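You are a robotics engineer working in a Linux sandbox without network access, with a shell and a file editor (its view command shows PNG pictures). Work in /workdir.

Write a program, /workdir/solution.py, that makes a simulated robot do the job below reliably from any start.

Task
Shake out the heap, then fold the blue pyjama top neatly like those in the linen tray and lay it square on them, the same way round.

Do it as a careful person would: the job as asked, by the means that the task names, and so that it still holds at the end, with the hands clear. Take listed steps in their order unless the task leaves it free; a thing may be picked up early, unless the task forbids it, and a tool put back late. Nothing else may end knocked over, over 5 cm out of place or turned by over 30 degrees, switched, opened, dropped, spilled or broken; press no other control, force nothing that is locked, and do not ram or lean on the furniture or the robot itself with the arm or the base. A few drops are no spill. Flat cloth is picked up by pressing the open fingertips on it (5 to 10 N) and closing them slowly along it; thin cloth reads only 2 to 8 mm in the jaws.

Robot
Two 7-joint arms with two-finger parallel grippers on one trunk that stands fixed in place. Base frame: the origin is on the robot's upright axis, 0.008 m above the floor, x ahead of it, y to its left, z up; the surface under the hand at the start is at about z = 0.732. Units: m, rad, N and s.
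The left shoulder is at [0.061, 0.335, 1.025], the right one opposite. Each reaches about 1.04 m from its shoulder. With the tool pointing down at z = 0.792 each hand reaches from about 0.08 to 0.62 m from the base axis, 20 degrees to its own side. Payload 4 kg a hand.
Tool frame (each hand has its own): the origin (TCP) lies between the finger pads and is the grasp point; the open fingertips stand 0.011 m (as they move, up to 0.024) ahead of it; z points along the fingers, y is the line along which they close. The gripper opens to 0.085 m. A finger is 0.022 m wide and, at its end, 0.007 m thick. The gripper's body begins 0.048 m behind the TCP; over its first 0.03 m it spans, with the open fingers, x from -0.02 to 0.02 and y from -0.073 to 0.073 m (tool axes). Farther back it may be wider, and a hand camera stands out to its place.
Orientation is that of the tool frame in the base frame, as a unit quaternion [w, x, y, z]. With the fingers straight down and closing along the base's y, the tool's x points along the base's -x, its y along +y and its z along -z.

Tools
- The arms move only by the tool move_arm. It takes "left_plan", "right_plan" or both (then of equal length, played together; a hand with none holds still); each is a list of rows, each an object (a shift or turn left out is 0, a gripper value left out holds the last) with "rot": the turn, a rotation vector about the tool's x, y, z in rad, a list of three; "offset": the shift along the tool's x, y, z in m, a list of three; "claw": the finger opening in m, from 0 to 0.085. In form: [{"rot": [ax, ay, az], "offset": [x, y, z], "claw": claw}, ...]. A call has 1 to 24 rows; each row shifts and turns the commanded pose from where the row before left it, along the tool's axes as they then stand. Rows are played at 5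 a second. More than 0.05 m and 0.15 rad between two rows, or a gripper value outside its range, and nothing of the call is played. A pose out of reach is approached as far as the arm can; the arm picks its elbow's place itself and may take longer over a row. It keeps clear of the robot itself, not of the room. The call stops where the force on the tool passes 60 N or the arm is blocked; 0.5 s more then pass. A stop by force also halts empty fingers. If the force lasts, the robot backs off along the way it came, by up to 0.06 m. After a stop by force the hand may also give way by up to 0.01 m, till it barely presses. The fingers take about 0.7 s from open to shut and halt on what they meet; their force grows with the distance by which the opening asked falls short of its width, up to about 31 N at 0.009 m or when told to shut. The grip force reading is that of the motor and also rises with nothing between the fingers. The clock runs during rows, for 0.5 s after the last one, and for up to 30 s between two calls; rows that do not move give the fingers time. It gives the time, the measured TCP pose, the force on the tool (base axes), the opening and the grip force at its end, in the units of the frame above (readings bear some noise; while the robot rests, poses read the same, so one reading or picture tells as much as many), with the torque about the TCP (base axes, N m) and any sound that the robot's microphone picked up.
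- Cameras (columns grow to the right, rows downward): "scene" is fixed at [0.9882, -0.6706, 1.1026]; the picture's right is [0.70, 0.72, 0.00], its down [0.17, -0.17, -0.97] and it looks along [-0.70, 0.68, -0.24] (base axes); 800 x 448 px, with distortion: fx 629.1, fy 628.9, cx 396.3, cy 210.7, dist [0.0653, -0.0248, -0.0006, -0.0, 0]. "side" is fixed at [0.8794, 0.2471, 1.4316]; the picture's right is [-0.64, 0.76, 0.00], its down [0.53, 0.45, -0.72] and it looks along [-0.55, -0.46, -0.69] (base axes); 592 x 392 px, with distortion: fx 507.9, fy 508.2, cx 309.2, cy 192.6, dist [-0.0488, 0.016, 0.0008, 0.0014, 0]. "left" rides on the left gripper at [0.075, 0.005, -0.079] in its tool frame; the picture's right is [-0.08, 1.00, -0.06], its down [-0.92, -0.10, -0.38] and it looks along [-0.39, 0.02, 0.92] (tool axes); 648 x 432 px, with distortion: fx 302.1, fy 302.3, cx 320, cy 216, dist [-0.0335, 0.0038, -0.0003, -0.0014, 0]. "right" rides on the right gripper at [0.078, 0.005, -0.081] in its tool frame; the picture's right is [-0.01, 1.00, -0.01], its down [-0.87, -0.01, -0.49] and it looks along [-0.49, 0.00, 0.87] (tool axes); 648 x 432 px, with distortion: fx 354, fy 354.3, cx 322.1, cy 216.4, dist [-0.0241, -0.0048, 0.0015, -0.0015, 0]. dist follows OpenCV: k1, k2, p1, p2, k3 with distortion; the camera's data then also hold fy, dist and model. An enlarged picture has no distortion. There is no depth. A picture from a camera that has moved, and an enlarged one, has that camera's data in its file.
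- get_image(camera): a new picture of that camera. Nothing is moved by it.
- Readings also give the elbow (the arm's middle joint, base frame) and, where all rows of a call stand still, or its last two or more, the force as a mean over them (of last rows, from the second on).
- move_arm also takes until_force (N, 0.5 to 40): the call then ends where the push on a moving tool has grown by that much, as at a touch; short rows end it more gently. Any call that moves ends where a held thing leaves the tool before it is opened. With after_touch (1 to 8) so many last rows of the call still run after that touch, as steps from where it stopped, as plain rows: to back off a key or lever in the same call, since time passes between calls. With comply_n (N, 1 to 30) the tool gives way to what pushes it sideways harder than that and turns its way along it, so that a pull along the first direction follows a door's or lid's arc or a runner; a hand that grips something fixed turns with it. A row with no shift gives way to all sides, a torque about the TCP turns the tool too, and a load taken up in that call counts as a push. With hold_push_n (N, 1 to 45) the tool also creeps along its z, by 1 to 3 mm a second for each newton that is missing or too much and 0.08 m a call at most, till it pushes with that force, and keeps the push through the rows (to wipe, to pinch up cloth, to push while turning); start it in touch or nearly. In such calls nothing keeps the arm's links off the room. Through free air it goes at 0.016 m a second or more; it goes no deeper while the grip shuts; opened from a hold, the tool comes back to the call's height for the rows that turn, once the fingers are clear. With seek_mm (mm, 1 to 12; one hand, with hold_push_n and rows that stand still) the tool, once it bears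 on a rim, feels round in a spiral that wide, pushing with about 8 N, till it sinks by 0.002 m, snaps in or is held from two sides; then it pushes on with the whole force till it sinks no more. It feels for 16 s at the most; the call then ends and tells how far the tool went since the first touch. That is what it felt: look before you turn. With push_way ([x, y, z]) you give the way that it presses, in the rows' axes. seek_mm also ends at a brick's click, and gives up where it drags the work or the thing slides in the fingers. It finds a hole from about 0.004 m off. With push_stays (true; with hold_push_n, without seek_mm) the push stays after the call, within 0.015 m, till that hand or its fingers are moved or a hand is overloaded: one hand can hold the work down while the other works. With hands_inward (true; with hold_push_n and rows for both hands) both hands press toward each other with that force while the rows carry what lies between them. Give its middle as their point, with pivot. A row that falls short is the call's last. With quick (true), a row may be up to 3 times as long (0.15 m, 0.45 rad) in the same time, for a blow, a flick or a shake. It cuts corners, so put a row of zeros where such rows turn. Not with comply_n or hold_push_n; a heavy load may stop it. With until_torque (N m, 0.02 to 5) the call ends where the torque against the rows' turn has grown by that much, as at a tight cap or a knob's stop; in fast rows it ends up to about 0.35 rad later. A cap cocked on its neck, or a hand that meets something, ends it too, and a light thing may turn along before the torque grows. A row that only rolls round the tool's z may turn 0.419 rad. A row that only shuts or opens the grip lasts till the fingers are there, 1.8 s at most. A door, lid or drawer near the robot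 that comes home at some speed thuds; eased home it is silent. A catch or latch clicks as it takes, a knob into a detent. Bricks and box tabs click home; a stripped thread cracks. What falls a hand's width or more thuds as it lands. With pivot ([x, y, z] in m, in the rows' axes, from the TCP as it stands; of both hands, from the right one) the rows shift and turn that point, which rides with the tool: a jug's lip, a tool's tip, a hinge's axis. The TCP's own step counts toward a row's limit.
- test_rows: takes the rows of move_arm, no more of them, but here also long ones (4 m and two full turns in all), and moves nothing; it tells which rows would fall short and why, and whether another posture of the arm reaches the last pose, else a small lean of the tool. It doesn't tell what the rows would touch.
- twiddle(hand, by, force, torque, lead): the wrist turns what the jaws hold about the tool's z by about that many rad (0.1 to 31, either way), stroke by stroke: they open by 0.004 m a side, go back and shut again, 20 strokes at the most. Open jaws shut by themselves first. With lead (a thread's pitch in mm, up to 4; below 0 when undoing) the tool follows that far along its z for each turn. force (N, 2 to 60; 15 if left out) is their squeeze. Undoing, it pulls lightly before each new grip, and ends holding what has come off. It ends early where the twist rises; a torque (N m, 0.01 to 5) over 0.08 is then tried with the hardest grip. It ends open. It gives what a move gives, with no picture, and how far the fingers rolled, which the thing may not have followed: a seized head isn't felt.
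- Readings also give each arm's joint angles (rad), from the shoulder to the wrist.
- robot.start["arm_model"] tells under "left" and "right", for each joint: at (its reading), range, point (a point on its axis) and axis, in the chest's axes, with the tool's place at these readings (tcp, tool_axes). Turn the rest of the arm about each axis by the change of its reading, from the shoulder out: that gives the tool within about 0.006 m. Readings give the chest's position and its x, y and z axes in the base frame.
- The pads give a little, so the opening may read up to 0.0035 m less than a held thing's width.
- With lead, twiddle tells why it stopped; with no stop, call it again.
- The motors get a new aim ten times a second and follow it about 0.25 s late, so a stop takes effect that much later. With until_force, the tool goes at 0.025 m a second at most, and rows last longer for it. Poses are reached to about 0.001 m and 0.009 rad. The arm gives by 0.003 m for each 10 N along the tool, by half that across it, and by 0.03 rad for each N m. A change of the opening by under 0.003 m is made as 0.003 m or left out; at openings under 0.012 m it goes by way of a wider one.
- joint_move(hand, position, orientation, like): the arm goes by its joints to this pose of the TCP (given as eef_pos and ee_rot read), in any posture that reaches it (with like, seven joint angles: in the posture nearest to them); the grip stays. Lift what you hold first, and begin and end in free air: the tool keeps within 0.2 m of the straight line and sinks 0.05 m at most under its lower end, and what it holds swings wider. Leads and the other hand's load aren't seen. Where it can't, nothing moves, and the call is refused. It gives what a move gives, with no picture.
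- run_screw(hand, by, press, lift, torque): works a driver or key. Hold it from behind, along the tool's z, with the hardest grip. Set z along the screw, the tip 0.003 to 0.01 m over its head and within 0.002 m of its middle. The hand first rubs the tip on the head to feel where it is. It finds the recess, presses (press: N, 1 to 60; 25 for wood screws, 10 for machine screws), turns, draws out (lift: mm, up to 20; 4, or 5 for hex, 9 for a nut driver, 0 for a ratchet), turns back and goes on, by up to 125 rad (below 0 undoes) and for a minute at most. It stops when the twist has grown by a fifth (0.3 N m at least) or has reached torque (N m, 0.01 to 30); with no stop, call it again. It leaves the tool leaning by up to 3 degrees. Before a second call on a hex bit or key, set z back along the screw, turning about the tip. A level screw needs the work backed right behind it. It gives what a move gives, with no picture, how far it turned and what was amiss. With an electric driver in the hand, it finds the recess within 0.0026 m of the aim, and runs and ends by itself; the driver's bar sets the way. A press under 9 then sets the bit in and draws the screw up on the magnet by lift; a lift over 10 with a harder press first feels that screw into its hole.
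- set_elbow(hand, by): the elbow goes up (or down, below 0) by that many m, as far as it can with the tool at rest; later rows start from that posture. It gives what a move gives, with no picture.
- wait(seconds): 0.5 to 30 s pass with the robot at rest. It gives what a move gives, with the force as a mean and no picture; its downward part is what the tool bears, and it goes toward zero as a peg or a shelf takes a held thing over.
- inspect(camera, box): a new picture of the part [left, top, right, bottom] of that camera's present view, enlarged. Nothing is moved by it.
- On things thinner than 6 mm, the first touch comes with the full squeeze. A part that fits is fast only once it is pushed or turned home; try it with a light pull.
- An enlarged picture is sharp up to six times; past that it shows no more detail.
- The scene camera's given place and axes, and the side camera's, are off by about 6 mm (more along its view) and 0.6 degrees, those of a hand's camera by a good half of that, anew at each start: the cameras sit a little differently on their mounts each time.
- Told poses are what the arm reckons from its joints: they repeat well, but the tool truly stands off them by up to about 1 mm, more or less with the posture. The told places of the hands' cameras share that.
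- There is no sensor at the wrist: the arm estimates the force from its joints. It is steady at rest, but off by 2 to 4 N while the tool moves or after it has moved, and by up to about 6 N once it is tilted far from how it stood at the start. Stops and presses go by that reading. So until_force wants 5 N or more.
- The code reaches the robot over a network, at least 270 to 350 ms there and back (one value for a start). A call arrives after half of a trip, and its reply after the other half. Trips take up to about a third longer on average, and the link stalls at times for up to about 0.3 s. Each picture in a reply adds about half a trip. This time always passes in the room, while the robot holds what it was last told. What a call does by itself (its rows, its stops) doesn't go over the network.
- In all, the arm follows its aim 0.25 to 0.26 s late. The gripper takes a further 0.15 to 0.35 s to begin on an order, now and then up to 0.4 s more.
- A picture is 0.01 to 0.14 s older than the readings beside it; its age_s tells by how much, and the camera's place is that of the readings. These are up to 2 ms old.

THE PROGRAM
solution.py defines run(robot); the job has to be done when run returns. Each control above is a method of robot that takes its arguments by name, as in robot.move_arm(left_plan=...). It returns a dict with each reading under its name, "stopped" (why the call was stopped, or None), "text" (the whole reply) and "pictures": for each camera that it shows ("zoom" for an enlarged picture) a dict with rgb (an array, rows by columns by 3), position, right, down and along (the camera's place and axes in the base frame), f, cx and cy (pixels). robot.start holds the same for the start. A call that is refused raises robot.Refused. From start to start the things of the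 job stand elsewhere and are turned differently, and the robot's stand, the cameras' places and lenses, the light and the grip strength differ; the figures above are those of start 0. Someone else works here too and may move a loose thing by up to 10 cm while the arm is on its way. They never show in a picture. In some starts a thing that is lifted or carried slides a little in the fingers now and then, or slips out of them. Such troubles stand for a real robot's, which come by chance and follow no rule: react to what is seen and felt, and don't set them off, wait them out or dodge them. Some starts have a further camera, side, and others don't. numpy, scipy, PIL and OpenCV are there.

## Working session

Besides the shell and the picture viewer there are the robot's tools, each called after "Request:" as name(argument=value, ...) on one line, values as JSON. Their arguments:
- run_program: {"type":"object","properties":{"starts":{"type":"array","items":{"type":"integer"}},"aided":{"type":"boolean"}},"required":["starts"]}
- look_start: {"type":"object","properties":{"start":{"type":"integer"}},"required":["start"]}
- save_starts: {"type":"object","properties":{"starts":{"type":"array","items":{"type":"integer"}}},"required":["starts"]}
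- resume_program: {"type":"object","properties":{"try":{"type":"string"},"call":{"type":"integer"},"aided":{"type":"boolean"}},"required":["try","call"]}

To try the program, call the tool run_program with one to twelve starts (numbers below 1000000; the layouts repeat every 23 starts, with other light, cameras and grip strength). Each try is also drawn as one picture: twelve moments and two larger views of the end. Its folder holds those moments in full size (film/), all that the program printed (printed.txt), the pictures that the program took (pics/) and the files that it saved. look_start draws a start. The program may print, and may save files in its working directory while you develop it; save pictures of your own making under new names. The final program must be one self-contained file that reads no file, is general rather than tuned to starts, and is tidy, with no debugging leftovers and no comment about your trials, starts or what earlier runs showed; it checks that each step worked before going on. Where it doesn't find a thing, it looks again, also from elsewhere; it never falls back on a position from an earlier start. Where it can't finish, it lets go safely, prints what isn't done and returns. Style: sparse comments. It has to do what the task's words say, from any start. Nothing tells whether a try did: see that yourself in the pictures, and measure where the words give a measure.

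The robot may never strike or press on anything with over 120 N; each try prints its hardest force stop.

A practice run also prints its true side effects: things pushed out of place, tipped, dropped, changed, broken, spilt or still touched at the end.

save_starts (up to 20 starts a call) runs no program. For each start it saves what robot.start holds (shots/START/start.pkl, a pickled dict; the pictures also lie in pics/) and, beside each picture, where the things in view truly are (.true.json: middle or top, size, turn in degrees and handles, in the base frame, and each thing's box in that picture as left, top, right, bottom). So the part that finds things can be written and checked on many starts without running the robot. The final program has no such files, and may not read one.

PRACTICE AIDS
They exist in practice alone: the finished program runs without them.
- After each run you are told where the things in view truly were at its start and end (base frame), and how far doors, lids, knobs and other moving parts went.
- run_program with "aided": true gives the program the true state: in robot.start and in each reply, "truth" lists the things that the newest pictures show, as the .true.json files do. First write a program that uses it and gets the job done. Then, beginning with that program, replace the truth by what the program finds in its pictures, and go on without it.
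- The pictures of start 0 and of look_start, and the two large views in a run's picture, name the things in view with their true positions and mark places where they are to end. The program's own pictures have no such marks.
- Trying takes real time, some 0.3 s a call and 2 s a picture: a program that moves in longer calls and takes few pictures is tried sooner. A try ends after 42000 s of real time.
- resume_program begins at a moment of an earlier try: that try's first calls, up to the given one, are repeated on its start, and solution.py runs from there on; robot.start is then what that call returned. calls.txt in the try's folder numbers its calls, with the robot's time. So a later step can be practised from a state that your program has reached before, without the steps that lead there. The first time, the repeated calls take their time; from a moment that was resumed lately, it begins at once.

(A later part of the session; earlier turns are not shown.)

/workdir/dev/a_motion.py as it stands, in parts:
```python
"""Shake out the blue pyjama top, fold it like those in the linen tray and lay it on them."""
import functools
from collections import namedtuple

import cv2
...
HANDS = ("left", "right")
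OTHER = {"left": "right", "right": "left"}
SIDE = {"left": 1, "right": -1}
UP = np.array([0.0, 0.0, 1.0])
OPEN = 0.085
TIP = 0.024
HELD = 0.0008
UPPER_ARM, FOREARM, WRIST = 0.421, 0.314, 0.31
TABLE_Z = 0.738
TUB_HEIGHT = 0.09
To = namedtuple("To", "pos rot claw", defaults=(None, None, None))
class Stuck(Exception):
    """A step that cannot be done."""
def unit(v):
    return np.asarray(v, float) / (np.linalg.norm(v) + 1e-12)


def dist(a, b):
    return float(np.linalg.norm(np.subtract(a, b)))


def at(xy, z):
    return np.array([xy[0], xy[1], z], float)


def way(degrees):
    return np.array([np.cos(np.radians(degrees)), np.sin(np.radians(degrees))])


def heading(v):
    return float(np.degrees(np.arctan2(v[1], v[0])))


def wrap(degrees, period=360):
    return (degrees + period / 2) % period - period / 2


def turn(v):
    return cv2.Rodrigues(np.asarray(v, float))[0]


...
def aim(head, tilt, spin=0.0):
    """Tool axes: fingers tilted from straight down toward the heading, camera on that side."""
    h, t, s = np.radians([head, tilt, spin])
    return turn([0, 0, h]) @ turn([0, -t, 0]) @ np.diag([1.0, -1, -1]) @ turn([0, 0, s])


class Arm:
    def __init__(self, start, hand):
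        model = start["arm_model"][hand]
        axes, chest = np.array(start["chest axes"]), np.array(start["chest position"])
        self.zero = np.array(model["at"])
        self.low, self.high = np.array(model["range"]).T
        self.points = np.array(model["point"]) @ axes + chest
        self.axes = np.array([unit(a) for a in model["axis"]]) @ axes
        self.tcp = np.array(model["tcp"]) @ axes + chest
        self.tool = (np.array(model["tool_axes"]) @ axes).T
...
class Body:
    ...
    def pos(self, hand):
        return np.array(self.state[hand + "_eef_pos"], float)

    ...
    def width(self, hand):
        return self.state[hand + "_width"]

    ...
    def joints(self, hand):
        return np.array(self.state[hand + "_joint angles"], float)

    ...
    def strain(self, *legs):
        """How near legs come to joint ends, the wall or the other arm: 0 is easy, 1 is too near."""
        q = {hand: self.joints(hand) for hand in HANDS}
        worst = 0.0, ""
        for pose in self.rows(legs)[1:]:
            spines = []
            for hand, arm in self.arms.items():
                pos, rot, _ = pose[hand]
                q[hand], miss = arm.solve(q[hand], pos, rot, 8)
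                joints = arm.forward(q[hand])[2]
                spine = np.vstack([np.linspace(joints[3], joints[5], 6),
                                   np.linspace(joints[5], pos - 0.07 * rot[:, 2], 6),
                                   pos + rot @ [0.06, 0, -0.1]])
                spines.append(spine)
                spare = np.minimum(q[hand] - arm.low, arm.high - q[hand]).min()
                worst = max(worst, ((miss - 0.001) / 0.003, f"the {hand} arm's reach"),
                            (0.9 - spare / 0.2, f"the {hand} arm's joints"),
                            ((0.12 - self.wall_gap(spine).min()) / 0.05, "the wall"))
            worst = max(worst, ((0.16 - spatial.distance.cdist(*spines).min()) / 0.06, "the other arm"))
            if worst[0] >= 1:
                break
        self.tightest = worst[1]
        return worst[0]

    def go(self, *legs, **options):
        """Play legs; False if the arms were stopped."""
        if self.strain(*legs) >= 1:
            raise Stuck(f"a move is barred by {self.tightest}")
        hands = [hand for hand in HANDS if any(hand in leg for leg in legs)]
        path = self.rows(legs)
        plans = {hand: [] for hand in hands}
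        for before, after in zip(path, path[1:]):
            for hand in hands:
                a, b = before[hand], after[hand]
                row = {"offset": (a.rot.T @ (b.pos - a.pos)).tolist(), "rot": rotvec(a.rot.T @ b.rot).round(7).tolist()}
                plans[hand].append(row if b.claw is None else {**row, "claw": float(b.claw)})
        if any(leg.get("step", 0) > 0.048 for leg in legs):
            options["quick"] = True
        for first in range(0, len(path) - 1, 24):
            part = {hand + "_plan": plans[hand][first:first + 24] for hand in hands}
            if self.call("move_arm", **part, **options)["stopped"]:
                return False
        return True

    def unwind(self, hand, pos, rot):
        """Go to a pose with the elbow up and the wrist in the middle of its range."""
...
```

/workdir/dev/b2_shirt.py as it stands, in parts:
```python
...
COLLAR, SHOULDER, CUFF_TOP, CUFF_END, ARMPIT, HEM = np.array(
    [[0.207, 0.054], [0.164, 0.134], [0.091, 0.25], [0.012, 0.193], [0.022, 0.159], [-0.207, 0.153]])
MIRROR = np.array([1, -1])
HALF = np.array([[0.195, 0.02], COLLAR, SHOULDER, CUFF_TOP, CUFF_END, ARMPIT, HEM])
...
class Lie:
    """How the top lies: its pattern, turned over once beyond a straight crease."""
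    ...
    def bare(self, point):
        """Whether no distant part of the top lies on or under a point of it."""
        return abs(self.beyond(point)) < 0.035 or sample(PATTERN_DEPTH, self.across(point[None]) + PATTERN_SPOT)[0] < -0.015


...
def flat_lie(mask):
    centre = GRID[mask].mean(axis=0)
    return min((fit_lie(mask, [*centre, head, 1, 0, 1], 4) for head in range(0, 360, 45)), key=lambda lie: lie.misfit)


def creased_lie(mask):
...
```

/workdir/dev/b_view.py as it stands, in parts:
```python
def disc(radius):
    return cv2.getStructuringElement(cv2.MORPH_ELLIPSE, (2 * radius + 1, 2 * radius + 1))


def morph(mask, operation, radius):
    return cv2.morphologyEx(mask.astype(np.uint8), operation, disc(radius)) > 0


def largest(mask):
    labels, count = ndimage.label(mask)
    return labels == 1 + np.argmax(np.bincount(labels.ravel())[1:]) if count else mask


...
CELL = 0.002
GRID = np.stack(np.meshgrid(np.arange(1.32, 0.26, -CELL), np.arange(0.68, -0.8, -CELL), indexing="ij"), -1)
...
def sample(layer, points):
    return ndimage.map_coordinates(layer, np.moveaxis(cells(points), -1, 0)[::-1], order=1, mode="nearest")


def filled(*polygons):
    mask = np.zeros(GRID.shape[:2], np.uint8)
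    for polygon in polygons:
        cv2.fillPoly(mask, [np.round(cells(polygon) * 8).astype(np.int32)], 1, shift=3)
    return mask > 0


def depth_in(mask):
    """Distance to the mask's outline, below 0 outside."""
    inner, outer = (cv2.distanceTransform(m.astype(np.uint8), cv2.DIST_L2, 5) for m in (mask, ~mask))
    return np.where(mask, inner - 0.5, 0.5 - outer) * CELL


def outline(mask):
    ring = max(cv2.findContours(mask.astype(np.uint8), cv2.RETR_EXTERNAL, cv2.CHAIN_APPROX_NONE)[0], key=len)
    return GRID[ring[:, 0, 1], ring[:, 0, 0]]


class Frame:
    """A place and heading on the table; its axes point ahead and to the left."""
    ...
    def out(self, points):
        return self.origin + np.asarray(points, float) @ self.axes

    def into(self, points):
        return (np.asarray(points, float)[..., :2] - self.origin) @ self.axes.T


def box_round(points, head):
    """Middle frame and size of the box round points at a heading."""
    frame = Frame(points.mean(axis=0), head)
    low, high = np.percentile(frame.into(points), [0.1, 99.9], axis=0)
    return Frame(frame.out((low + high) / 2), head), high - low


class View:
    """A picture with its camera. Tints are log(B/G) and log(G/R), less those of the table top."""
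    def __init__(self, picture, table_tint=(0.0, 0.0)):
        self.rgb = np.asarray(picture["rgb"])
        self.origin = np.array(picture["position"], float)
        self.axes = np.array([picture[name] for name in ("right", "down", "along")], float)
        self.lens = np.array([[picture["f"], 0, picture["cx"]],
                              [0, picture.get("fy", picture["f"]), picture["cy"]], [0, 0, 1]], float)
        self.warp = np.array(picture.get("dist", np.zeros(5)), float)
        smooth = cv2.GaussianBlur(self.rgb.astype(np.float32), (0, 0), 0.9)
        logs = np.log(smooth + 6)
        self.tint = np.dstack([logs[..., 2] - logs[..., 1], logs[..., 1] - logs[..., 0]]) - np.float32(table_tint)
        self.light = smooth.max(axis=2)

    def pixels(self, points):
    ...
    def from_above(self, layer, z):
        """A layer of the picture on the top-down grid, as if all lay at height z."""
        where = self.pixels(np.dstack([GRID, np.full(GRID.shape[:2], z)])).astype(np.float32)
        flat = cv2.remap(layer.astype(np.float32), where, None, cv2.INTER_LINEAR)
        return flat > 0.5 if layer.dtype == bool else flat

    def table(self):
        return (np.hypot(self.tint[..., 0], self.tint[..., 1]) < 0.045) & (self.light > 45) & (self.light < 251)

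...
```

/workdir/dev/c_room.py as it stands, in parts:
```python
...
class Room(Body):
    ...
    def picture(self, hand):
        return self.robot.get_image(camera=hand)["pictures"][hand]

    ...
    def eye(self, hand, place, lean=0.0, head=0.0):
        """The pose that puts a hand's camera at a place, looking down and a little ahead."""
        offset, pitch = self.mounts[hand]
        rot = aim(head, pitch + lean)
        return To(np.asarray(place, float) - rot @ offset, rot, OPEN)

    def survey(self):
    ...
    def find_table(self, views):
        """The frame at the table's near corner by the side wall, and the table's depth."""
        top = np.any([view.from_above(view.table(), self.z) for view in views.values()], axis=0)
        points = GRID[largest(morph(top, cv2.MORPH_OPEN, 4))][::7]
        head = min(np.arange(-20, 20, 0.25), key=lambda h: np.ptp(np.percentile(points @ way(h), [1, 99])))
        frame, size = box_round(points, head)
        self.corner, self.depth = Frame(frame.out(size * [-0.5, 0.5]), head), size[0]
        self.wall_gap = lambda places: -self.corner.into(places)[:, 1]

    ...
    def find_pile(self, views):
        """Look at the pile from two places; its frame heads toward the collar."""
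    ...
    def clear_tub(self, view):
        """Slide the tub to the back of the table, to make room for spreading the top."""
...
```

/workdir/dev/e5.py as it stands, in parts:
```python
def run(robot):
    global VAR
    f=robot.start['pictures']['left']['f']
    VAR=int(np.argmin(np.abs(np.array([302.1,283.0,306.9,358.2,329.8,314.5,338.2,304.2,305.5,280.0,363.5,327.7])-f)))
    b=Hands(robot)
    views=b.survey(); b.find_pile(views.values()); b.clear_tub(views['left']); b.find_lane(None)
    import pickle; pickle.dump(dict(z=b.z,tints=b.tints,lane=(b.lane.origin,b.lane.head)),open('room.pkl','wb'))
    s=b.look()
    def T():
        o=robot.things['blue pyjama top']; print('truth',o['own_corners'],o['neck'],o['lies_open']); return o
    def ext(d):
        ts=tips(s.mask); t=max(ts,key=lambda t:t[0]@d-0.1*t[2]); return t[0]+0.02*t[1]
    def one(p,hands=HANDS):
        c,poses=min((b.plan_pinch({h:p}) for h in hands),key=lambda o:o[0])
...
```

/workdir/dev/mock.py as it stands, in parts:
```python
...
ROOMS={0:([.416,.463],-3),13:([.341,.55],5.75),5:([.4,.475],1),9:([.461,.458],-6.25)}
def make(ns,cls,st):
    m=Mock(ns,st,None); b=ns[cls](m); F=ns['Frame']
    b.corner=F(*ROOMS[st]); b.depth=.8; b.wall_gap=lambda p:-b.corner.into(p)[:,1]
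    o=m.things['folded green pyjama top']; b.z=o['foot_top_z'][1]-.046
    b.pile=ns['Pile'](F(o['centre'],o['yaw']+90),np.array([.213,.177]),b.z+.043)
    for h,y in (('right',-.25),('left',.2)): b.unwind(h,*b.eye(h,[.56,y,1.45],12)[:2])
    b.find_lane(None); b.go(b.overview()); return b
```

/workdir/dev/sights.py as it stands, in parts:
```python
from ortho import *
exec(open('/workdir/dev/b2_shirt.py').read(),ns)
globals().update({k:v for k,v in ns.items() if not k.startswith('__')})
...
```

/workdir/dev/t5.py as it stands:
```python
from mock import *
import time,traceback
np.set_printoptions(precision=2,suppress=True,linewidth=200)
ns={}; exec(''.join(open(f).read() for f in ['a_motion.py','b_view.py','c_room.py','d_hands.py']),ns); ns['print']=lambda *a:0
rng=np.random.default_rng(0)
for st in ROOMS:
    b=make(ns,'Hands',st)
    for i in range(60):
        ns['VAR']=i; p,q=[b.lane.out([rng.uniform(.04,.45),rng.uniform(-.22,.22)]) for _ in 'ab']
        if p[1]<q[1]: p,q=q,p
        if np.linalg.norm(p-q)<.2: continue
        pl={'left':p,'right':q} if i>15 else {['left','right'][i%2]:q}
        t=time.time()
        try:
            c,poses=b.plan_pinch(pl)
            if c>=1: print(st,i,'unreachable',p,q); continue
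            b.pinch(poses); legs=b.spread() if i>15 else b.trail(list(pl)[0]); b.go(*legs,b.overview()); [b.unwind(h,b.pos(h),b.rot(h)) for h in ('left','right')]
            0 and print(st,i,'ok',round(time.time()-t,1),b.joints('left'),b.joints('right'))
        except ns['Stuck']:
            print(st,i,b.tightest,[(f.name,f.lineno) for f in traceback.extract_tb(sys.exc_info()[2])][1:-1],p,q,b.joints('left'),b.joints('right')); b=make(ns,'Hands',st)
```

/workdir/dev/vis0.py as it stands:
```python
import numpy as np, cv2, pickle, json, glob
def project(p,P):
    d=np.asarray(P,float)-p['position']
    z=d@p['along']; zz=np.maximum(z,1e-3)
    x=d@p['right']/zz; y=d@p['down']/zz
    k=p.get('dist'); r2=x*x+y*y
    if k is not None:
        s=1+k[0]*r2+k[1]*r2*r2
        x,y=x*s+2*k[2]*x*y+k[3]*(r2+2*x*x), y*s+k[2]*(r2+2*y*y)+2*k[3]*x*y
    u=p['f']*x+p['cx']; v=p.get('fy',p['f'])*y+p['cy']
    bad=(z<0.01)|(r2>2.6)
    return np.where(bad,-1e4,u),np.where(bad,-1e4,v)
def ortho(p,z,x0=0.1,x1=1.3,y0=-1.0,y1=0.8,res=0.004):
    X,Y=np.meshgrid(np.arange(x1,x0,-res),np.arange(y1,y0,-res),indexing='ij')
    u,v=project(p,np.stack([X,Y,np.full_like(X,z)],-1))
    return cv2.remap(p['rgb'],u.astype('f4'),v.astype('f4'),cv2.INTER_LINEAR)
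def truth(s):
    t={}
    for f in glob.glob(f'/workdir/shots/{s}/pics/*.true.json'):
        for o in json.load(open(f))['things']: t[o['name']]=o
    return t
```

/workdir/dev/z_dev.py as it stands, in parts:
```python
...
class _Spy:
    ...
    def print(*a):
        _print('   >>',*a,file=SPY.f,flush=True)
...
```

```bash
cd /workdir/dev; mkdir -p old; cp d_hands.py old/d_hands_006.py; mv e1.py e2.py e3.py e4.py e5.py t1.py t2.py t3.py t4.py t5.py kin0.py lib0.py cams.py mont.py old/
cat >> b2_shirt.py <<'E'


def corners(mask, reach=0.035):
    """Places just inside the corners of a silhouette, each with the share of cloth round it, sharpest first."""
    ring, points, found = outline(mask), GRID[mask], []
    window = disc(round(reach / CELL)).astype(np.float32)
    share = sample(cv2.filter2D(mask.astype(np.float32), -1, window / window.sum()), ring)
    share = ndimage.gaussian_filter1d(share, 2, mode="wrap")
    for i in np.argsort(share):
        if share[i] <= min(share[i - 1], share[(i + 1) % len(ring)]) and (share[i] < 0.44 or not found):
            inward = points[np.linalg.norm(points - ring[i], axis=1) < reach].mean(axis=0) - ring[i]
            place = ring[i] + 0.02 * unit(inward)
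            if all(dist(place, other) > 0.04 for other, _ in found):
                found.append((place, share[i]))
    return found


def inset(mask, place, depth):
    """The nearest place that lies a given depth inside a silhouette."""
    points = GRID[np.abs(depth_in(mask) - depth) < CELL]
    return points[np.linalg.norm(points - place, axis=1).argmin()]
E
cat > d_hands.py <<'E'


Sight = namedtuple("Sight", "mask mark")
Hold = namedtuple("Hold", "tip yaw")
Bar = namedtuple("Bar", "x y height head span")
SWINGS, TILTS = np.array([(swing, tilt) for swing in range(-90, 91, 15) for tilt in range(0, 80, 5)], float).T


class Hands(Room):
    """What the hands do with cloth."""

    def find_lane(self):
        """The free part of the table: a frame on the near edge, between the tray and the wall."""
        tray = self.pile.frame.out((self.pile.size / 2 + 0.045) * [[1, 1], [1, -1], [-1, 1], [-1, -1]])
        right = self.corner.into(tray)[:, 1].max()
        self.lane = Frame(self.corner.out([0, min(right + 0.29, -0.35)]), self.corner.head)

    def overview(self):
        return {"left": self.eye("left", at(self.lane.out([0.08, 0.13]), self.z + 0.68), 5),
                "right": self.eye("right", at(self.lane.out([0.08, -0.15]), self.z + 0.66), 5), "step": 0.14}

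    def silhouette(self, views, z):
        """Where the top and its print are, for all that the views can tell."""
        masks, marks, hidden = [], [], []
        for view in views:
            blue, warm = view.blue(), view.tint.sum(axis=2) < -0.3
            fingers = morph((view.light < 75) & ~blue & ~view.table(), cv2.MORPH_OPEN, 4)
            hidden.append(~view.from_above(~morph(fingers, cv2.MORPH_DILATE, 14) | blue, z))
            masks.append(view.from_above(blue, z))
            marks.append(view.from_above(warm, z))
        blue = np.any(masks, axis=0) & np.all(np.array(masks) | hidden, axis=0)
        blue = largest(morph(blue, cv2.MORPH_OPEN, 2))
        mark = np.any(marks, axis=0) & ndimage.binary_fill_holes(morph(blue, cv2.MORPH_CLOSE, 25))
        return Sight(ndimage.binary_fill_holes(largest(blue | morph(mark, cv2.MORPH_DILATE, 2))), mark)

    def look(self, *legs):
        self.go(*legs, self.overview())
        for hand in HANDS:
            self.unwind(hand, self.pos(hand), self.rot(hand))
        return self.silhouette([self.view(hand) for hand in HANDS], self.z + 0.006)

    def hold(self, hand):
        """Where the fingertips are, and how the hand is turned about the vertical."""
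        rot = self.rot(hand)
        level = turn(unit(np.cross(rot[:, 2], -UP)) * np.arccos(np.clip(-rot[2, 2], -1, 1))) @ rot
        return Hold(self.pos(hand) + TIP * rot[:, 2], heading(level[:, 0]))

    def leans(self, hand, hold, tilt, before):
        """Ways to lean a hand at a hold, easiest first: costs, arguments of aim, and points along the arm."""
        shoulder = self.arms[hand].points[1]
        radial = heading(hold.tip - shoulder)
        heads = radial + SWINGS
        yaws = heads if before is None else np.full(len(heads), np.clip(hold.yaw, radial - 125, radial + 125))
        cos, sin = way(TILTS)[..., None]
        ahead, camera = (np.c_[way(angles).T, 0 * heads] for angles in (heads, yaws))
        fingers = sin * ahead - cos * UP
        camera += (camera * ahead).sum(axis=1)[:, None] * ((cos - 1) * ahead + sin * UP)
        wrist = hold.tip - (WRIST + TIP) * fingers
        span = np.linalg.norm(wrist - shoulder, axis=1)[:, None]
        along = (wrist - shoulder) / span
        upward = (UP - along * along[:, 2:]) / np.sqrt(1 - along[:, 2:] ** 2)
        level = np.clip((UPPER_ARM ** 2 + span ** 2 - FOREARM ** 2) / (2 * UPPER_ARM * span), -1, 1)
        elbow = shoulder + UPPER_ARM * (level * along + np.sqrt(1 - level ** 2) * upward)
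        spines = np.concatenate([np.linspace(elbow, wrist, 5), np.linspace(wrist, hold.tip - 0.094 * fingers, 5)[1:],
                                 [hold.tip - 0.124 * fingers + 0.06 * camera]]).swapaxes(0, 1)
        bend = ((wrist - elbow) * fingers).sum(axis=1) / FOREARM
        wall = self.wall_gap(spines.reshape(-1, 3)).reshape(len(heads), -1).min(axis=1)
        excess = [(span[:, 0] - 0.695) / 0.01, (0.3 - span[:, 0]) / 0.02, (-0.15 - bend) / 0.1, (0.11 - wall) / 0.03]
        cost = (np.maximum(excess, 0) ** 2).sum(axis=0) + ((fingers - aim(radial, tilt)[:, 2]) ** 2).sum(axis=1)
        if before is not None:
            cost += ((fingers - before) ** 2).sum(axis=1)
        elif hold.yaw is not None:
            cost += (wrap(heads - hold.yaw, 180) / 40) ** 2
        cost += 0.05 * (SWINGS / 90) ** 2
        order = np.argsort(cost)[:110]
        return cost[order], np.c_[heads, TILTS, heads - yaws][order], spines[order]

    def poses(self, holds, tilt=10, before=None):
        """Easy poses for {hand: Hold}. With no poses before them the jaws stay level, and yaw is only a wish."""
        costs, aims, spines = zip(*(self.leans(hand, hold, tilt, before and before[hand].rot[:, 2])
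                                    for hand, hold in holds.items()))
        best = [0]
        if len(holds) == 2:
            gaps = spatial.distance.cdist(*(spine.reshape(-1, 3) for spine in spines))
            gaps = gaps.reshape(2 * spines[0].shape[:2]).min(axis=(1, 3))
            total = np.add.outer(*costs) + (np.maximum(0.16 - gaps, 0) / 0.04) ** 2
            best = np.unravel_index(total.argmin(), total.shape)
        rots = [aim(*choices[i]) for choices, i in zip(aims, best)]
        return {hand: To(hold.tip - TIP * rot[:, 2], rot) for (hand, hold), rot in zip(holds.items(), rots)}

    def route(self, stops, tilt=10, step=0.048):
        """Legs that take the hands through stops, each {hand: Hold}."""
        legs = [{hand: To(rot=self.rot(hand)) for hand in HANDS}]
        for holds in stops:
            legs.append({**self.poses(holds, tilt, legs[-1]), "step": step})
        return legs[1:]

    def carry(self, *legs, **options):
        """Play legs with cloth in the hands that they name."""
        done = self.go(*legs, **options)
        if any(self.width(hand) < HELD for hand in HANDS if hand in legs[0]):
            raise Stuck("the top slipped from the fingers")
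        if not done and not options:
            raise Stuck("the arms were stopped")

    def approach(self, poses, gap):
        rest = {"left": self.corner.out([0.1, -0.17]), "right": [0.5, -0.38]}
        legs = {hand: To(at(rest[hand], self.z + 0.5), aim(0, 30), OPEN) for hand in HANDS}
        legs.update({hand: To(pose.pos + 0.07 * UP, pose.rot, gap) for hand, pose in poses.items()})
        return {**legs, "step": 0.14}, {**poses, "step": 0.025}

    def plan_pinch(self, places, yaw=None, height=0.014, hands=HANDS):
        """The easiest way to bring a hand to each of one or two places."""
        plans = []
        for order in itertools.permutations(hands, len(places)):
            holds = {hand: Hold(at(place, self.z + height), yaw) for hand, place in sorted(zip(order, places))}
            poses = self.poses(holds)
            reach = sum(dist(pose.pos, self.arms[hand].points[1]) ** 2 for hand, pose in poses.items())
            strain = self.strain(*self.approach(poses, 0))
            if strain < 1:
                plans.append((max(strain, 0.5) + 2 * reach, poses))
        if not plans:
            raise Stuck(f"the way to the top is barred by {self.tightest}")
        return min(plans, key=lambda plan: plan[0])[1]

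    def pinch(self, poses, gap=0.04, drift=(0, 0)):
        """Press the open fingertips on the cloth and close them along it."""
        if not self.go(*self.approach(poses, gap)):
            raise Stuck("the hands were stopped on their way to the top")
        closing = [{hand: To(self.pos(hand) + part * at(drift, 0), None, (1 - part) * gap) for hand in poses}
                   for part in (0.33, 0.66, 1)]
        down = unit(sum(-pose.rot[2] for pose in poses.values()))
        self.go({**{hand: To() for hand in poses}, "rows": 4}, *closing, hold_push_n=7, push_way=down.tolist())
        if any(self.width(hand) < HELD for hand in poses):
            raise Stuck("the fingers caught no cloth")

    def let_go(self, hands):
        """Open the hands; gives the leg that draws them off the cloth."""
        self.go({hand: To(claw=0.035) for hand in hands})
        return {**{hand: To(self.pos(hand) - 0.04 * self.rot(hand)[:, 2] + 0.03 * UP) for hand in hands}, "step": 0.025}

    def shake(self, leg):
        """Legs that shake what hangs from the hands at the end of a leg."""
        swings = [at(-0.07 * self.lane.axes[0], -0.05), np.zeros(3)] * 2
        return [{**{hand: To(leg[hand].pos + swing) for hand in HANDS if hand in leg}, "step": 0.14}
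                for swing in swings for _ in range(2)]

    def bar(self):
        """The line from the right fingertips to the left ones."""
        left, right = (self.hold(hand).tip for hand in HANDS)
        return Bar(*((left + right) / 2 - self.z * UP), 90 + wrap(heading(left - right) - 90), dist(left, right))

    def sweep(self, *bars):
        """Stops that take both hands through bars, turning them along with the bar."""
        first, stops = self.bar(), []
        for a, b in zip((first, *bars), bars):
            count = int(max(dist(a[:3], b[:3]) / 0.14, abs(a.head - b.head) / 31)) + 1
            for x, y, height, head, span in np.linspace(a, b, count + 1)[1:]:
                stops.append({hand: Hold(at([x, y] + SIDE[hand] * span / 2 * way(head), self.z + height),
                                         self.hold(hand).yaw + head - first.head) for hand in HANDS})
        return stops

    def turn_over(self, ends, height):
        """Fold what the hands hold over to {hand: place}, along a low arc, and let go."""
        stops = []
        for angle in range(30, 181, 30):
            stops.append({})
            for hand, end in ends.items():
                (tip, yaw), (cos, sin) = self.hold(hand), way(angle)
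                line = at(end, self.z + height) - tip
                stops[-1][hand] = Hold(tip + line * angle / 360 + line * (1 - cos) / 4 + 0.33 * sin * np.linalg.norm(line) * UP, yaw)
        self.carry(*self.route(stops, step=0.03))
        return self.let_go(ends)
E
cat > e_job.py <<'E'


class Job(Hands):
    def trail(self, place):
        """Lift the top with one hand, shake it and draw it out across the table."""
        poses = self.plan_pinch([place])
        self.pinch(poses, 0.045)
        hand, = poses
        tip, yaw = self.hold(hand)
        start, end = self.lane.out([[0.36, -0.13 * SIDE[hand]], [0.1, 0.2 * SIDE[hand]]])
        stops = [{hand: Hold(at(start + part * (end - start), self.z + height), yaw)}
                 for part, height in ((0, 0.58), (0.1, 0.36), (0.4, 0.22), (0.7, 0.08), (1, 0.02))]
        lift = self.route([{hand: Hold(tip + 0.3 * UP, yaw)}, stops[0]], 15, 0.08)
        self.carry(*lift, *self.shake(lift[-1]))
        self.carry(*self.route(stops[1:]))
        self.held = [end]
        return self.let_go([hand])

    def over(self, ahead, aside, height, turned, span):
        return Bar(*self.lane.out([ahead, aside]), height, self.lane.head + turned, span)

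    def shows_print(self, view, drop):
        """Whether a view shows the print, due that far below the hands."""
        bar = self.bar()
        across, down = np.meshgrid(np.linspace(-0.07, 0.07, 29), np.linspace(-0.06, 0.06, 25))
        points = at(bar, self.z + bar.height - drop) + across[..., None] * at(way(bar.head), 0) + down[..., None] * UP
        tints = cv2.remap(view.tint.sum(axis=2), view.pixels(points).astype(np.float32), None, cv2.INTER_LINEAR)
        print("print share", (tints < -0.35).mean(), (tints > 0.2).mean())
        return (tints < -0.35).mean() > 0.06

    def spread(self, places, pair=None):
        """Lift the top with both hands, pull it taut, shake it and lay it out.

        Held by a known pair of points at one end, it is laid across the table with its back up.
        """
        self.pinch(self.plan_pinch(places), 0.045 if pair is None else VAR["gap"])
        bar = self.bar()
        self.carry(*self.route(self.sweep(bar._replace(height=0.13), self.over(0.25, -0.03, 0.5, 90, bar.span)), 25, 0.08))
        self.carry({**{hand: To(self.pos(hand) + at(self.lane.axes[1], 0) * SIDE[hand] * (0.52 - bar.span) / 2)
                       for hand in HANDS}, "step": 0.02}, until_force=5)
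        span = self.bar().span - 0.015
        print("span", bar.span, span, pair)
        slack = self.route(self.sweep(self.over(0.25, -0.03, 0.5, 90, span - 0.02)), 25)
        self.carry(*slack, *self.shake(slack[-1]))
        if pair is None or abs(span - 2 * pair[1] + 0.025) > 0.04:
            aside = min(0, 0.2 - span / 2)
            bars = [self.over(ahead, aside, height, 90, span)
                    for ahead, height in ((0.46, 0.45), (0.44, 0.3), (0.2, 0.07), (0.07, 0.02))]
        else:
            bars = self.lay_back_up(span, pair)
        self.carry(*self.route(self.sweep(*bars)))
        self.held = [self.hold(hand).tip[:2] for hand in HANDS]
        return self.let_go(HANDS)

    def lay_back_up(self, span, pair):
        """Turn the hanging top side-on, see where its print is, and give the bars that lay it on its front."""
        toward = self.lane.into(self.robot.start["pictures"]["scene"]["position"]) - [0.26, 0]
        turned = np.clip(45 + wrap(heading(toward) + 45, 180), 0, 90)
        self.carry(*self.route(self.sweep(self.over(0.26, 0, 0.43, turned, span)), 20, 0.07))
        seen = self.shows_print(View(self.picture("scene")), abs(pair[0] - PRINT))
        side = 1 if seen == (toward @ way(turned + 90) > 0) else -1
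        end = abs(pair[0]) - 0.015
        print("seen", seen, "side", side, "turned", turned)
        return [self.over(0.26, side * aside, height, 0, span)
                for aside, height in ((0, 0.43), (-0.24, 0.43), (-0.22, 0.33), (end - 0.13, 0.07), (end, 0.018))]

    def open_up(self, sight):
        """One step from however the top lies toward lying flat."""
        lie, found = creased_lie(sight.mask), corners(sight.mask)
        print("creased", lie.misfit, lie.scale)
        if lie.misfit < 0.0125 and lie.scale > 0.9:
            for point in (SHOULDER, HEM) if VAR["shoulders"] else (HEM, SHOULDER):
                pair = np.array([point, point * MIRROR])
                if all(lie.bare(p) for p in pair):
                    return self.spread([inset(sight.mask, place, 0.012) for place in lie.place(pair)], point)
            cuffs = [inset(sight.mask, lie.place(p), 0.012) for p in (CUFF_TOP, CUFF_TOP * MIRROR) if lie.bare(p)]
            if cuffs:
                return self.spread(cuffs) if len(cuffs) == 2 and dist(*cuffs) > 0.14 else self.trail(cuffs[0])

        def fresh(place):
            return min([dist(place, other) for other in self.held], default=0)

        lowest = max(found, key=lambda corner: fresh(corner[0]) - 0.2 * corner[1])[0]
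        other = max(found, key=lambda corner: dist(corner[0], lowest) - 0.2 * corner[1])[0]
        return self.spread([lowest, other]) if self.held and dist(lowest, other) > 0.28 else self.trail(lowest)

    def flatten(self):
        sight = self.look()
        for _ in range(VAR["cycles"]):
            try:
                leg = self.open_up(sight)
            except Stuck as error:
                print("STUCK", error)
                leg = self.put_down()
            sight = self.look(leg)
            lie = flat_lie(sight.mask)
            print("flat", lie.misfit, lie.scale, lie.frame.head - self.lane.head, self.lane.into(lie.frame.origin), sight.mark.sum())
            if lie.misfit < 0.018 and lie.scale > 0.9 and sight.mark.sum() < 200 and abs(wrap(lie.frame.head - self.lane.head - 90, 180)) < 25:
                return sight, lie
        raise Stuck("the top could not be spread out flat")

    def put_down(self):
        """Lower whatever the hands still hold onto the table and let go."""
        hands = [hand for hand in HANDS if HELD < self.width(hand) < 0.03 and self.hold(hand).tip[2] > self.z + 0.05]
        self.held = []
        if len(hands) == 1:
            hand, = hands
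            self.go({OTHER[hand]: self.approach({}, 0)[0][OTHER[hand]], "step": 0.1})
            self.go(*self.route([{hand: Hold(at(self.lane.out([0.25, aside * SIDE[hand]]), self.z + height), self.hold(hand).yaw)}
                                 for aside, height in ((-0.1, 0.5), (0.15, 0.03))]))
        elif hands:
            self.go(*self.route(self.sweep(self.bar()._replace(height=0.04))))
        return self.let_go(HANDS)

    def fold_side(self, sight, lie, side):
        """Fold one side with its sleeve onto the back."""
        frame, half = lie.frame, self.pile.size[1] / 2 + 0.004
        points = frame.into(GRID[depth_in(sight.mask) > 0.011]) * [1, side]
        grips = np.array([points[np.argmax(points @ toward)] for toward in ([0.45, 1], [-1, 1])])
        poses = self.plan_pinch(frame.out(grips * [1, side]), frame.head + 90 * VAR["across"] if side * frame.axes[1, 0] < 0 else None)
        self.pinch(poses, VAR["gap"])
        ends = {}
        for hand in HANDS:
            along, across = frame.into(self.hold(hand).tip)
            ends[hand] = frame.out([along, side * (2 * half + 0.02) - across])
        return self.turn_over(ends, 0.016)

    def measure(self, mask, head):
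        """Frame and size of the tightest box round a silhouette, near a heading."""
        ring = outline(mask)
        return min((box_round(ring, h) for h in head + np.arange(-20, 20, 0.5)), key=lambda box: box[1][1] + 0.3 * box[1][0])

    def end_grips(self, mask, frame, inward):
        """Places by the two corners of a silhouette's rear end."""
        points = frame.into(GRID[mask])
        rear = points[points[:, 0] < points[:, 0].min() + 0.06]
        places = []
        for across in rear[:, 1].max() - 0.02, rear[:, 1].min() + 0.02:
            places.append([points[np.abs(points[:, 1] - across) < 0.01, 0].min() + inward, across])
        return frame.out(places)

    def fold_hem(self, sight, head):
        """Fold the hem up to the shoulders."""
        frame, size = self.measure(sight.mask, head)
        print("strip", size, frame.head)
        gap = VAR["gap"]
        self.pinch(self.plan_pinch(self.end_grips(sight.mask, frame, 0.008 + gap / 2), frame.head + 90, 0.018), gap, gap / 2 * frame.axes[0])
        crease = size[0] / 2 - self.pile.size[0] + 0.008
        ends = {}
        for hand in HANDS:
            along, across = frame.into(self.hold(hand).tip)
            ends[hand] = frame.out([2 * crease - along - 0.015, across])
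        return self.turn_over(ends, 0.022)

    def stack(self, sight, head):
        """Lift the folded top by its fold and lay it on the pile, front up."""
        frame, size = self.measure(sight.mask, head)
        print("packet", size, frame.head)
        gap, pile = VAR["packet_gap"], self.pile
        places = self.end_grips(sight.mask, frame, VAR["edge"] + gap / 2)
        top, near = pile.top - self.z, 0.012 - pile.size[0] / 2
        path = [(0.22, 0.25), (0.22, 0.17), (0.13, 0.07), (0.05, 0.025), (0, 0.016)]
        if VAR["hands"] == 2:
            self.pinch(self.plan_pinch(places, frame.head + 90, 0.024), gap, gap / 2 * frame.axes[0])
            bar = self.bar()
            rise = [bar._replace(x=bar.x + d * frame.axes[0, 0], y=bar.y + d * frame.axes[0, 1], height=h) for d, h in ((0.03, 0.1), (0.12, 0.2), (0.12, 0.3))]
            self.carry(*self.route(self.sweep(*rise, self.over(0.2, -0.1, 0.3, 90, bar.span)), step=0.04))
            self.picture("scene")
            bars = []
            for ahead, height in path:
                while dist(pile.frame.out([near + ahead, bar.span / 2]), self.arms["left"].points[1][:2]) > 0.985:
                    ahead -= 0.01
                bars.append(Bar(*pile.frame.out([near + ahead, 0]), top + height, pile.frame.head + 90, bar.span))
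            self.carry(*self.route(self.sweep(bars[0]), step=0.04))
            self.carry(*self.route(self.sweep(*bars[1:]), step=0.025))
            self.picture("scene")
            return self.let_go(HANDS)
        self.pinch(self.plan_pinch([places.mean(axis=0)], frame.head + 90, 0.024, ["right"]), gap, gap / 2 * frame.axes[0])
        tip, yaw = self.hold("right")
        twist = wrap(pile.frame.head - frame.head - 180)
        stops = [Hold(tip + at(d * frame.axes[0], h), yaw) for d, h in ((0.03, 0.1), (0.12, 0.2), (0.12, 0.3))]
        stops.append(Hold(at(self.lane.out([0.25, -0.1]), self.z + 0.31), yaw + twist))
        self.carry(*self.route([{"right": stop} for stop in stops], step=0.04))
        self.picture("scene")
        stops = [{"right": Hold(at(pile.frame.out([near + ahead, 0]), pile.top + height), yaw + twist)} for ahead, height in path]
        self.carry(*self.route(stops[:1], step=0.04))
        self.carry(*self.route(stops[1:], 35, 0.025))
        self.picture("scene")
        return self.let_go(["right"])

    def work(self):
        views = self.survey()
        self.find_pile(views.values())
        self.clear_tub(views["left"])
        self.find_lane()
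        self.held = []
        SAVE(self)
        sight, lie = self.flatten()
        for side in sorted((1, -1), key=lambda s: -s * lie.frame.axes[1, 0]):
            sight = self.look(self.fold_side(sight, lie, side))
        sight = self.look(self.fold_hem(sight, lie.frame.head))
        leg = self.stack(sight, lie.frame.head)
        self.go(leg, {"left": self.approach({}, 0)[0]["left"], "right": To(leg["right"].pos + 0.1 * UP), "step": 0.12})
        for aside in (-0.1, 0.1):
            self.go({"right": self.eye("right", at(self.pile.frame.origin + [-0.085, aside], self.z + 0.45)), "step": 0.12})
            self.view("right")
E
python3 - <<'E'
import re
a=open('a_motion.py').read()
a=a.replace('import functools\n','import functools\nimport itertools\n')
open('a_motion.py','w').write(a)
b=open('b2_shirt.py').read().replace('MIRROR = np','PRINT = 0.05\nMIRROR = np'); open('b2_shirt.py','w').write(b)
m=open('mock.py').read().replace('find_lane(None)','find_lane()'); open('mock.py','w').write(m)
E
cat > t7.py <<'E'
from mock import *
import time,traceback,collections
np.set_printoptions(precision=2,suppress=True,linewidth=200)
ns={}; exec(compile(''.join(open(f).read() for f in ['a_motion.py','b_view.py','b2_shirt.py','c_room.py','d_hands.py','e_job.py']),'sol','exec'),ns); ns['print']=lambda *a:0
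g=type('g',(),ns); rng=np.random.default_rng(0); F=ns['Frame']
def attempt(name,st,f):
    b=make(ns,'Job',st); t=time.time(); t0=b.robot.t
    try:
        leg=f(b); b.go(leg,b.overview() if not name.startswith('stack') else {"left": b.approach({}, 0)[0]["left"], "right": g.To(leg["right"].pos + 0.1 * g.UP), "step": 0.12}); ok[name.split()[0]].append((time.time()-t,b.robot.t-t0))
    except ns['Stuck'] as e:
        print(name,st,e,[(f.name,f.lineno) for f in traceback.extract_tb(sys.exc_info()[2])][2:-1],b.joints('left'),b.joints('right'))
ok=collections.defaultdict(list); which=sys.argv[1]
def rect(fr,a,c): return g.Sight(g.filled(fr.out(np.array([[1,1],[1,-1],[-1,-1],[-1,1]])*[a/2,c/2])),None)
for st in ROOMS:
    lane=make(ns,'Job',st).lane
    for i in range(8):
        ns['VAR']=dict(gap=.035,across=i//2%2,packet_gap=.04,edge=0,hands=1+i//2%2); sgn=1 if i%2 else -1
        fr=F(lane.out([.26+rng.normal()*.01,rng.normal()*.015]),lane.head+90*sgn+rng.normal()*5)
        lie=g.Lie([*fr.origin,fr.head,1,0,1]); s=g.Sight(g.filled(fr.out(g.PATTERN)),None)
        if 's' in which:
            for side in (1,-1): attempt(f'side {i} {side}',st,lambda b:b.fold_side(s,lie,side))
        if 'h' in which: attempt(f'hem {i}',st,lambda b:b.fold_hem(rect(fr,.415,.185),fr.head))
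        if 'p' in which: attempt(f'stack {i}',st,lambda b:b.stack(rect(F(fr.out([.1,0]),fr.head),.21,.185),fr.head))
        c=lane.out([rng.uniform(.2,.3),rng.uniform(-.1,.1)]); d=g.way(rng.uniform(0,180))
        def spread(b,span,pair):
            carry=b.carry; b.carry=lambda *l,**o: None if o else carry(*l); b.shows_print=lambda *a:bool(i%2)
            return b.spread([c+d*span/2,c-d*span/2],pair)
        if 'f' in which: attempt(f'final {i} {lane.into(c)} {d}',st,lambda b:spread(b,.28,g.HEM))
        if 'o' in which: attempt(f'open {i} {lane.into(c)} {d}',st,lambda b:spread(b,.44,None))
        if 't' in which: attempt(f'trail {i} {lane.into(c+.2*d*sgn)}',st,lambda b:b.trail(c+.2*d*sgn))
for k,v in ok.items(): print(k,len(v),np.mean(v,0))
E
time python3 t7.py shpfot
```

```text
hem 1 0 a move is barred by the wall [('fold_hem', 959), ('turn_over', 805), ('carry', 733)] [ 1.06  0.9   0.37  1.73  0.97  0.14 -1.68] [ 0.35  1.19 -0.13  0.72  0.19  1.17 -0.63]
stack 2 0 a move is barred by the left arm's reach [('stack', 973), ('carry', 733)] [ 0.58  0.85 -0.16  2.2   2.53  0.76 -2.93] [ 0.56  1.16 -0.15  0.79  0.38  1.05 -1.01]
hem 3 0 a move is barred by the wall [('fold_hem', 959), ('turn_over', 805), ('carry', 733)] [ 1.06  0.91  0.36  1.72  0.96  0.14 -1.67] [ 0.35  1.19 -0.14  0.71  0.19  1.18 -0.63]
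hem 5 0 a move is barred by the wall [('fold_hem', 959), ('turn_over', 805), ('carry', 733)] [ 0.94  0.88  0.17  1.65  0.74  0.28 -1.36] [ 0.32  1.2  -0.13  0.68  0.13  1.26 -0.59]
hem 7 0 a move is barred by the wall [('fold_hem', 959), ('turn_over', 805), ('carry', 733)] [ 1.01  0.92  0.32  1.66  0.9   0.19 -1.59] [ 0.33  1.23 -0.17  0.62  0.19  1.21 -0.35]
hem 1 13 a move is barred by the right arm's reach [('fold_hem', 959), ('turn_over', 805), ('carry', 733)] [ 0.59  1.15  0.    0.86  0.25  0.85 -0.72] [ 0.57  0.94 -0.15  2.17  2.58  0.9  -2.98]
hem 3 13 a move is barred by the right arm's reach [('fold_hem', 959), ('turn_over', 805), ('carry', 733)] [ 0.51  1.16 -0.01  0.83  0.14  0.82 -0.35] [ 0.56  0.94 -0.13  2.06  2.56  0.8  -2.93]
hem 5 13 a move is barred by the right arm's reach [('fold_hem', 959), ('turn_over', 805), ('carry', 733)] [ 0.57  1.14  0.02  0.89  0.24  0.83 -0.72] [ 0.59  0.94 -0.14  2.11  2.57  0.85 -2.95]
hem 6 13 a move is barred by the left arm's reach [('fold_hem', 959), ('turn_over', 805), ('carry', 733)] [ 1.02  1.03  1.04  2.37  0.76 -0.69 -1.46] [ 0.49  1.33 -0.65  0.82  0.59  0.46  0.15]
hem 1 5 a move is barred by the wall [] [ 0.05  0.69 -0.14  2.08  0.81 -0.15 -1.03] [ 0.44  1.26 -0.31  0.71 -0.15  0.72 -0.37]
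hem 3 5 a move is barred by the right arm's reach [] [-0.02  1.12 -0.35  0.85  0.16  1.16  0.13] [ 0.97  0.94  0.36  1.43  2.34 -0.37 -2.98]
hem 7 5 a move is barred by the wall [] [-0.09  0.67 -0.28  2.08  0.94  0.02 -1.09] [ 0.43  1.27 -0.4   0.77 -0.16  0.61 -0.28]
hem 0 9 a move is barred by the left arm's reach [] [ 1.17  0.99  0.71  1.57  1.75 -0.52 -2.56] [-0.06  1.06 -0.45  1.07  0.28  0.99  0.01]
hem 2 9 a move is barred by the right arm's reach [] [ 0.5   1.26 -0.17  0.66 -0.22  0.82 -0.14] [ 0.94  0.92  0.92  2.23  0.92 -0.75 -1.56]
side 64 [ 0.13 11.45]
hem 19 [ 0.16 12.77]
stack 31 [ 0.19 21.55]
final 32 [ 0.31 22.32]
open 32 [ 0.24 18.89]
trail 32 [ 0.09 16.51]
real	0m47.473s
user	0m47.453s
sys	0m0.192s
```

```bash
cd /workdir/dev; python3 - <<'E'
a=open('a_motion.py').read()
a=a.replace('''class Arm:
''','''def spine(elbow, wrist, pos, fingers, camera):
    """Points along the forearm and hand, and at the camera; GIRTH gives their radii."""
    return np.concatenate([np.linspace(elbow, wrist, 6), np.linspace(wrist, pos - 0.08 * fingers, 6)[1:],
                           [pos - 0.095 * fingers + 0.075 * camera]])


class Arm:
''')
a=a.replace('TABLE_Z =','GIRTH = np.array([0.05] * 6 + [0.045] * 4 + [0.04, 0.025])\nTABLE_Z =')
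old=a[a.index('                spine = np.vstack'):a.index('            if worst[0] >= 1')]
a=a.replace(old,'''                spines.append(spine(joints[3], joints[5], pos, rot[:, 2], rot[:, 0]))
                spare = np.minimum(q[hand] - arm.low, arm.high - q[hand]).min()
                worst = max(worst, ((miss - 0.001) / 0.003, f"the {hand} arm's reach"),
                            (0.9 - spare / 0.2, f"the {hand} arm's joints"),
                            ((0.07 - (self.wall_gap(spines[-1]) - GIRTH).min()) / 0.05, "the wall"))
            gap = (spatial.distance.cdist(*spines) - np.add.outer(GIRTH, GIRTH)).min()
            worst = max(worst, ((0.06 - gap) / 0.05, "the other arm"))
''')
open('a_motion.py','w').write(a)
d=open('d_hands.py').read()
old=d[d.index('        spines = np.concatenate'):d.index('        cost = (np.maximum(excess')]
d=d.replace(old,'''        spines = spine(elbow, wrist, hold.tip - TIP * fingers, fingers, camera).swapaxes(0, 1)
        forearm, hinge = (wrist - elbow) / FOREARM, np.cross(upward, along)
        straight, bent, skewed = ((fingers * axis).sum(axis=1) for axis in (forearm, np.cross(hinge, forearm), hinge))
        wall = (self.wall_gap(spines) - GIRTH).min(axis=1)
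        excess = [(span[:, 0] - 0.695) / 0.01, (0.3 - span[:, 0]) / 0.02, (-0.15 - straight) / 0.1,
                  (0.6 * np.abs(skewed) - bent) / 0.1, (0.06 - wall) / 0.03]
''')
old=d[d.index('            gaps = spatial'):d.index('            best = np.unravel')]
d=d.replace(old,'''            gaps = spatial.distance.cdist(*(points.reshape(-1, 3) for points in spines))
            gaps = (gaps.reshape(2 * spines[0].shape[:2]) - np.add.outer(GIRTH, GIRTH)[:, None]).min(axis=(1, 3))
            total = np.add.outer(*costs) + (np.maximum(0.06 - gaps, 0) / 0.025) ** 2
''')
open('d_hands.py','w').write(d)
c=open('c_room.py').read().replace('-self.corner.into(places)[:, 1]','-self.corner.into(places)[..., 1]'); open('c_room.py','w').write(c)
m=open('mock.py').read().replace('into(p)[:,1]','into(p)[...,1]'); open('mock.py','w').write(m)
t=open('t7.py').read().replace("    try:\n","    if len(sys.argv)>2:\n        pin=b.pinch\n        def p2(poses,*a):\n            print(name,st,{h:(p.pos[:2],round(g.heading(p.rot[:,0])),round(np.degrees(np.arccos(-p.rot[2,2])))) for h,p in poses.items()}); pin(poses,*a)\n        b.pinch=p2\n    try:\n"); open('t7.py','w').write(t)
E
time python3 t7.py shpfot; python3 t7.py shp v | grep -E '^(hem|stack|side) [0-3] (-?1 )?(0|9) '
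```

```text
hem 1 0 a move is barred by the wall [('fold_hem', 965), ('turn_over', 811), ('carry', 739)] [ 0.91  0.88  0.18  1.65  0.72  0.27 -1.33] [ 0.35  1.19 -0.13  0.72  0.19  1.17 -0.63]
hem 3 0 a move is barred by the wall [('fold_hem', 965), ('turn_over', 811), ('carry', 739)] [ 0.91  0.88  0.18  1.64  0.71  0.27 -1.33] [ 0.35  1.19 -0.14  0.71  0.19  1.18 -0.63]
hem 5 0 a move is barred by the wall [] [-0.14  0.74 -0.34  1.94  0.58  0.19 -0.44] [ 0.43  1.35 -0.43  0.63 -0.11  0.66 -0.53]
hem 7 13 a move is barred by the wall [] [-0.43  0.78 -0.56  1.98  0.74  0.24 -0.77] [ 0.58  1.33 -0.36  0.69  0.1   0.5  -0.49]
hem 5 5 a move is barred by the wall [('fold_hem', 965), ('turn_over', 811), ('carry', 739)] [ 0.92  0.94  0.02  1.39  0.73  0.63 -1.53] [ 0.3   1.1  -0.07  0.85  0.1   1.11 -0.33]
hem 5 9 a move is barred by the wall [('fold_hem', 965), ('turn_over', 811), ('carry', 739)] [ 0.88  0.97 -0.01  1.3   0.49  0.56 -0.98] [ 0.22  1.1   0.06  0.89 -0.06  1.16 -0.51]
side 64 [ 0.18 11.45]
hem 26 [ 0.2  12.72]
stack 32 [ 0.23 21.5 ]
final 32 [ 0.41 22.33]
open 32 [ 0.33 18.89]
trail 32 [ 0.1  16.51]
side 0 1 0 {'left': (array([0.8 , 0.28]), -4, 10), 'right': (array([ 0.88, -0.01]), 22, 40)}
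side 0 -1 0 {'left': (array([0.51, 0.28]), -82, 5), 'right': (array([ 0.43, -0.01]), 87, 5)}
hem 0 0 {'left': (array([0.58, 0.26]), 7, 20), 'right': (array([0.72, 0.25]), 57, 45)}
stack 0 0 {'right': (array([0.65, 0.07]), 4, 10)}
side 1 1 0 {'left': (array([0.45, 0.21]), -93, 5), 'right': (array([ 0.51, -0.08]), 90, 5)}
side 1 -1 0 {'left': (array([0.9 , 0.16]), -12, 35), 'right': (array([ 0.78, -0.12]), 17, 15)}
hem 1 0 {'left': (array([ 0.56, -0.07]), -9, 30), 'right': (array([ 0.72, -0.09]), -10, 5)}
hem 1 0 a move is barred by the wall [('fold_hem', 965), ('turn_over', 811), ('carry', 739)] [ 0.91  0.88  0.18  1.65  0.72  0.27 -1.33] [ 0.35  1.19 -0.13  0.72  0.19  1.17 -0.63]
stack 1 0 {'right': (array([0.66, 0.11]), -9, 20)}
side 2 1 0 {'left': (array([0.8 , 0.25]), -6, 10), 'right': (array([ 0.84, -0.05]), 20, 30)}
side 2 -1 0 {'left': (array([0.52, 0.3 ]), -4, 10), 'right': (array([0.39, 0.03]), -12, 5)}
hem 2 0 {'left': (array([0.58, 0.27]), 8, 20), 'right': (array([0.72, 0.24]), 41, 50)}
stack 2 0 {'left': (array([0.55, 0.08]), 3, 25), 'right': (array([0.7 , 0.05]), 16, 10)}
side 3 1 0 {'left': (array([0.43, 0.2 ]), -5, 10), 'right': (array([ 0.5 , -0.09]), -1, 10)}
side 3 -1 0 {'left': (array([0.89, 0.17]), -11, 30), 'right': (array([ 0.78, -0.11]), 17, 15)}
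hem 3 0 {'left': (array([ 0.56, -0.08]), -9, 30), 'right': (array([ 0.72, -0.09]), -10, 5)}
hem 3 0 a move is barred by the wall [('fold_hem', 965), ('turn_over', 811), ('carry', 739)] [ 0.91  0.88  0.18  1.64  0.71  0.27 -1.33] [ 0.35  1.19 -0.14  0.71  0.19  1.18 -0.63]
stack 3 0 {'left': (array([0.58, 0.11]), 23, 30), 'right': (array([0.73, 0.1 ]), 33, 20)}
side 0 1 9 {'left': (array([0.85, 0.13]), -15, 25), 'right': (array([ 0.86, -0.17]), 11, 25)}
side 0 -1 9 {'left': (array([0.59, 0.2 ]), -104, 0), 'right': (array([ 0.42, -0.05]), 68, 10)}
hem 0 9 {'left': (array([0.64, 0.17]), -16, 30), 'right': (array([0.78, 0.12]), 33, 45)}
stack 0 9 {'right': (array([ 0.67, -0.04]), -19, 5)}
side 1 1 9 {'left': (array([0.45, 0.11]), -105, 5), 'right': (array([ 0.49, -0.19]), 79, 5)}
side 1 -1 9 {'left': (array([0.9 , 0.03]), -20, 40), 'right': (array([ 0.77, -0.24]), 8, 10)}
hem 1 9 {'left': (array([ 0.55, -0.18]), -16, 25), 'right': (array([ 0.71, -0.21]), -4, 0)}
stack 1 9 {'right': (array([ 0.67, -0.  ]), -16, 5)}
side 2 1 9 {'left': (array([0.84, 0.14]), -14, 25), 'right': (array([ 0.87, -0.16]), 12, 30)}
side 2 -1 9 {'left': (array([0.57, 0.2 ]), -15, 10), 'right': (array([ 0.43, -0.06]), -8, 5)}
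hem 2 9 {'left': (array([0.63, 0.18]), -16, 25), 'right': (array([0.77, 0.13]), 48, 45)}
stack 2 9 {'left': (array([ 0.59, -0.01]), -18, 30), 'right': (array([ 0.74, -0.05]), -7, 10)}
side 3 1 9 {'left': (array([0.43, 0.06]), 8, 5), 'right': (array([ 0.53, -0.23]), -2, 10)}
side 3 -1 9 {'left': (array([0.88, 0.08]), -17, 35), 'right': (array([ 0.81, -0.21]), 9, 15)}
hem 3 9 {'left': (array([ 0.74, -0.19]), -53, 45), 'right': (array([ 0.59, -0.21]), -17, 25)}
stack 3 9 {'left': (array([ 0.73, -0.  ]), 3, 15), 'right': (array([ 0.58, -0.01]), -13, 35)}
real	0m59.598s
user	0m57.214s
sys	0m2.588s
```

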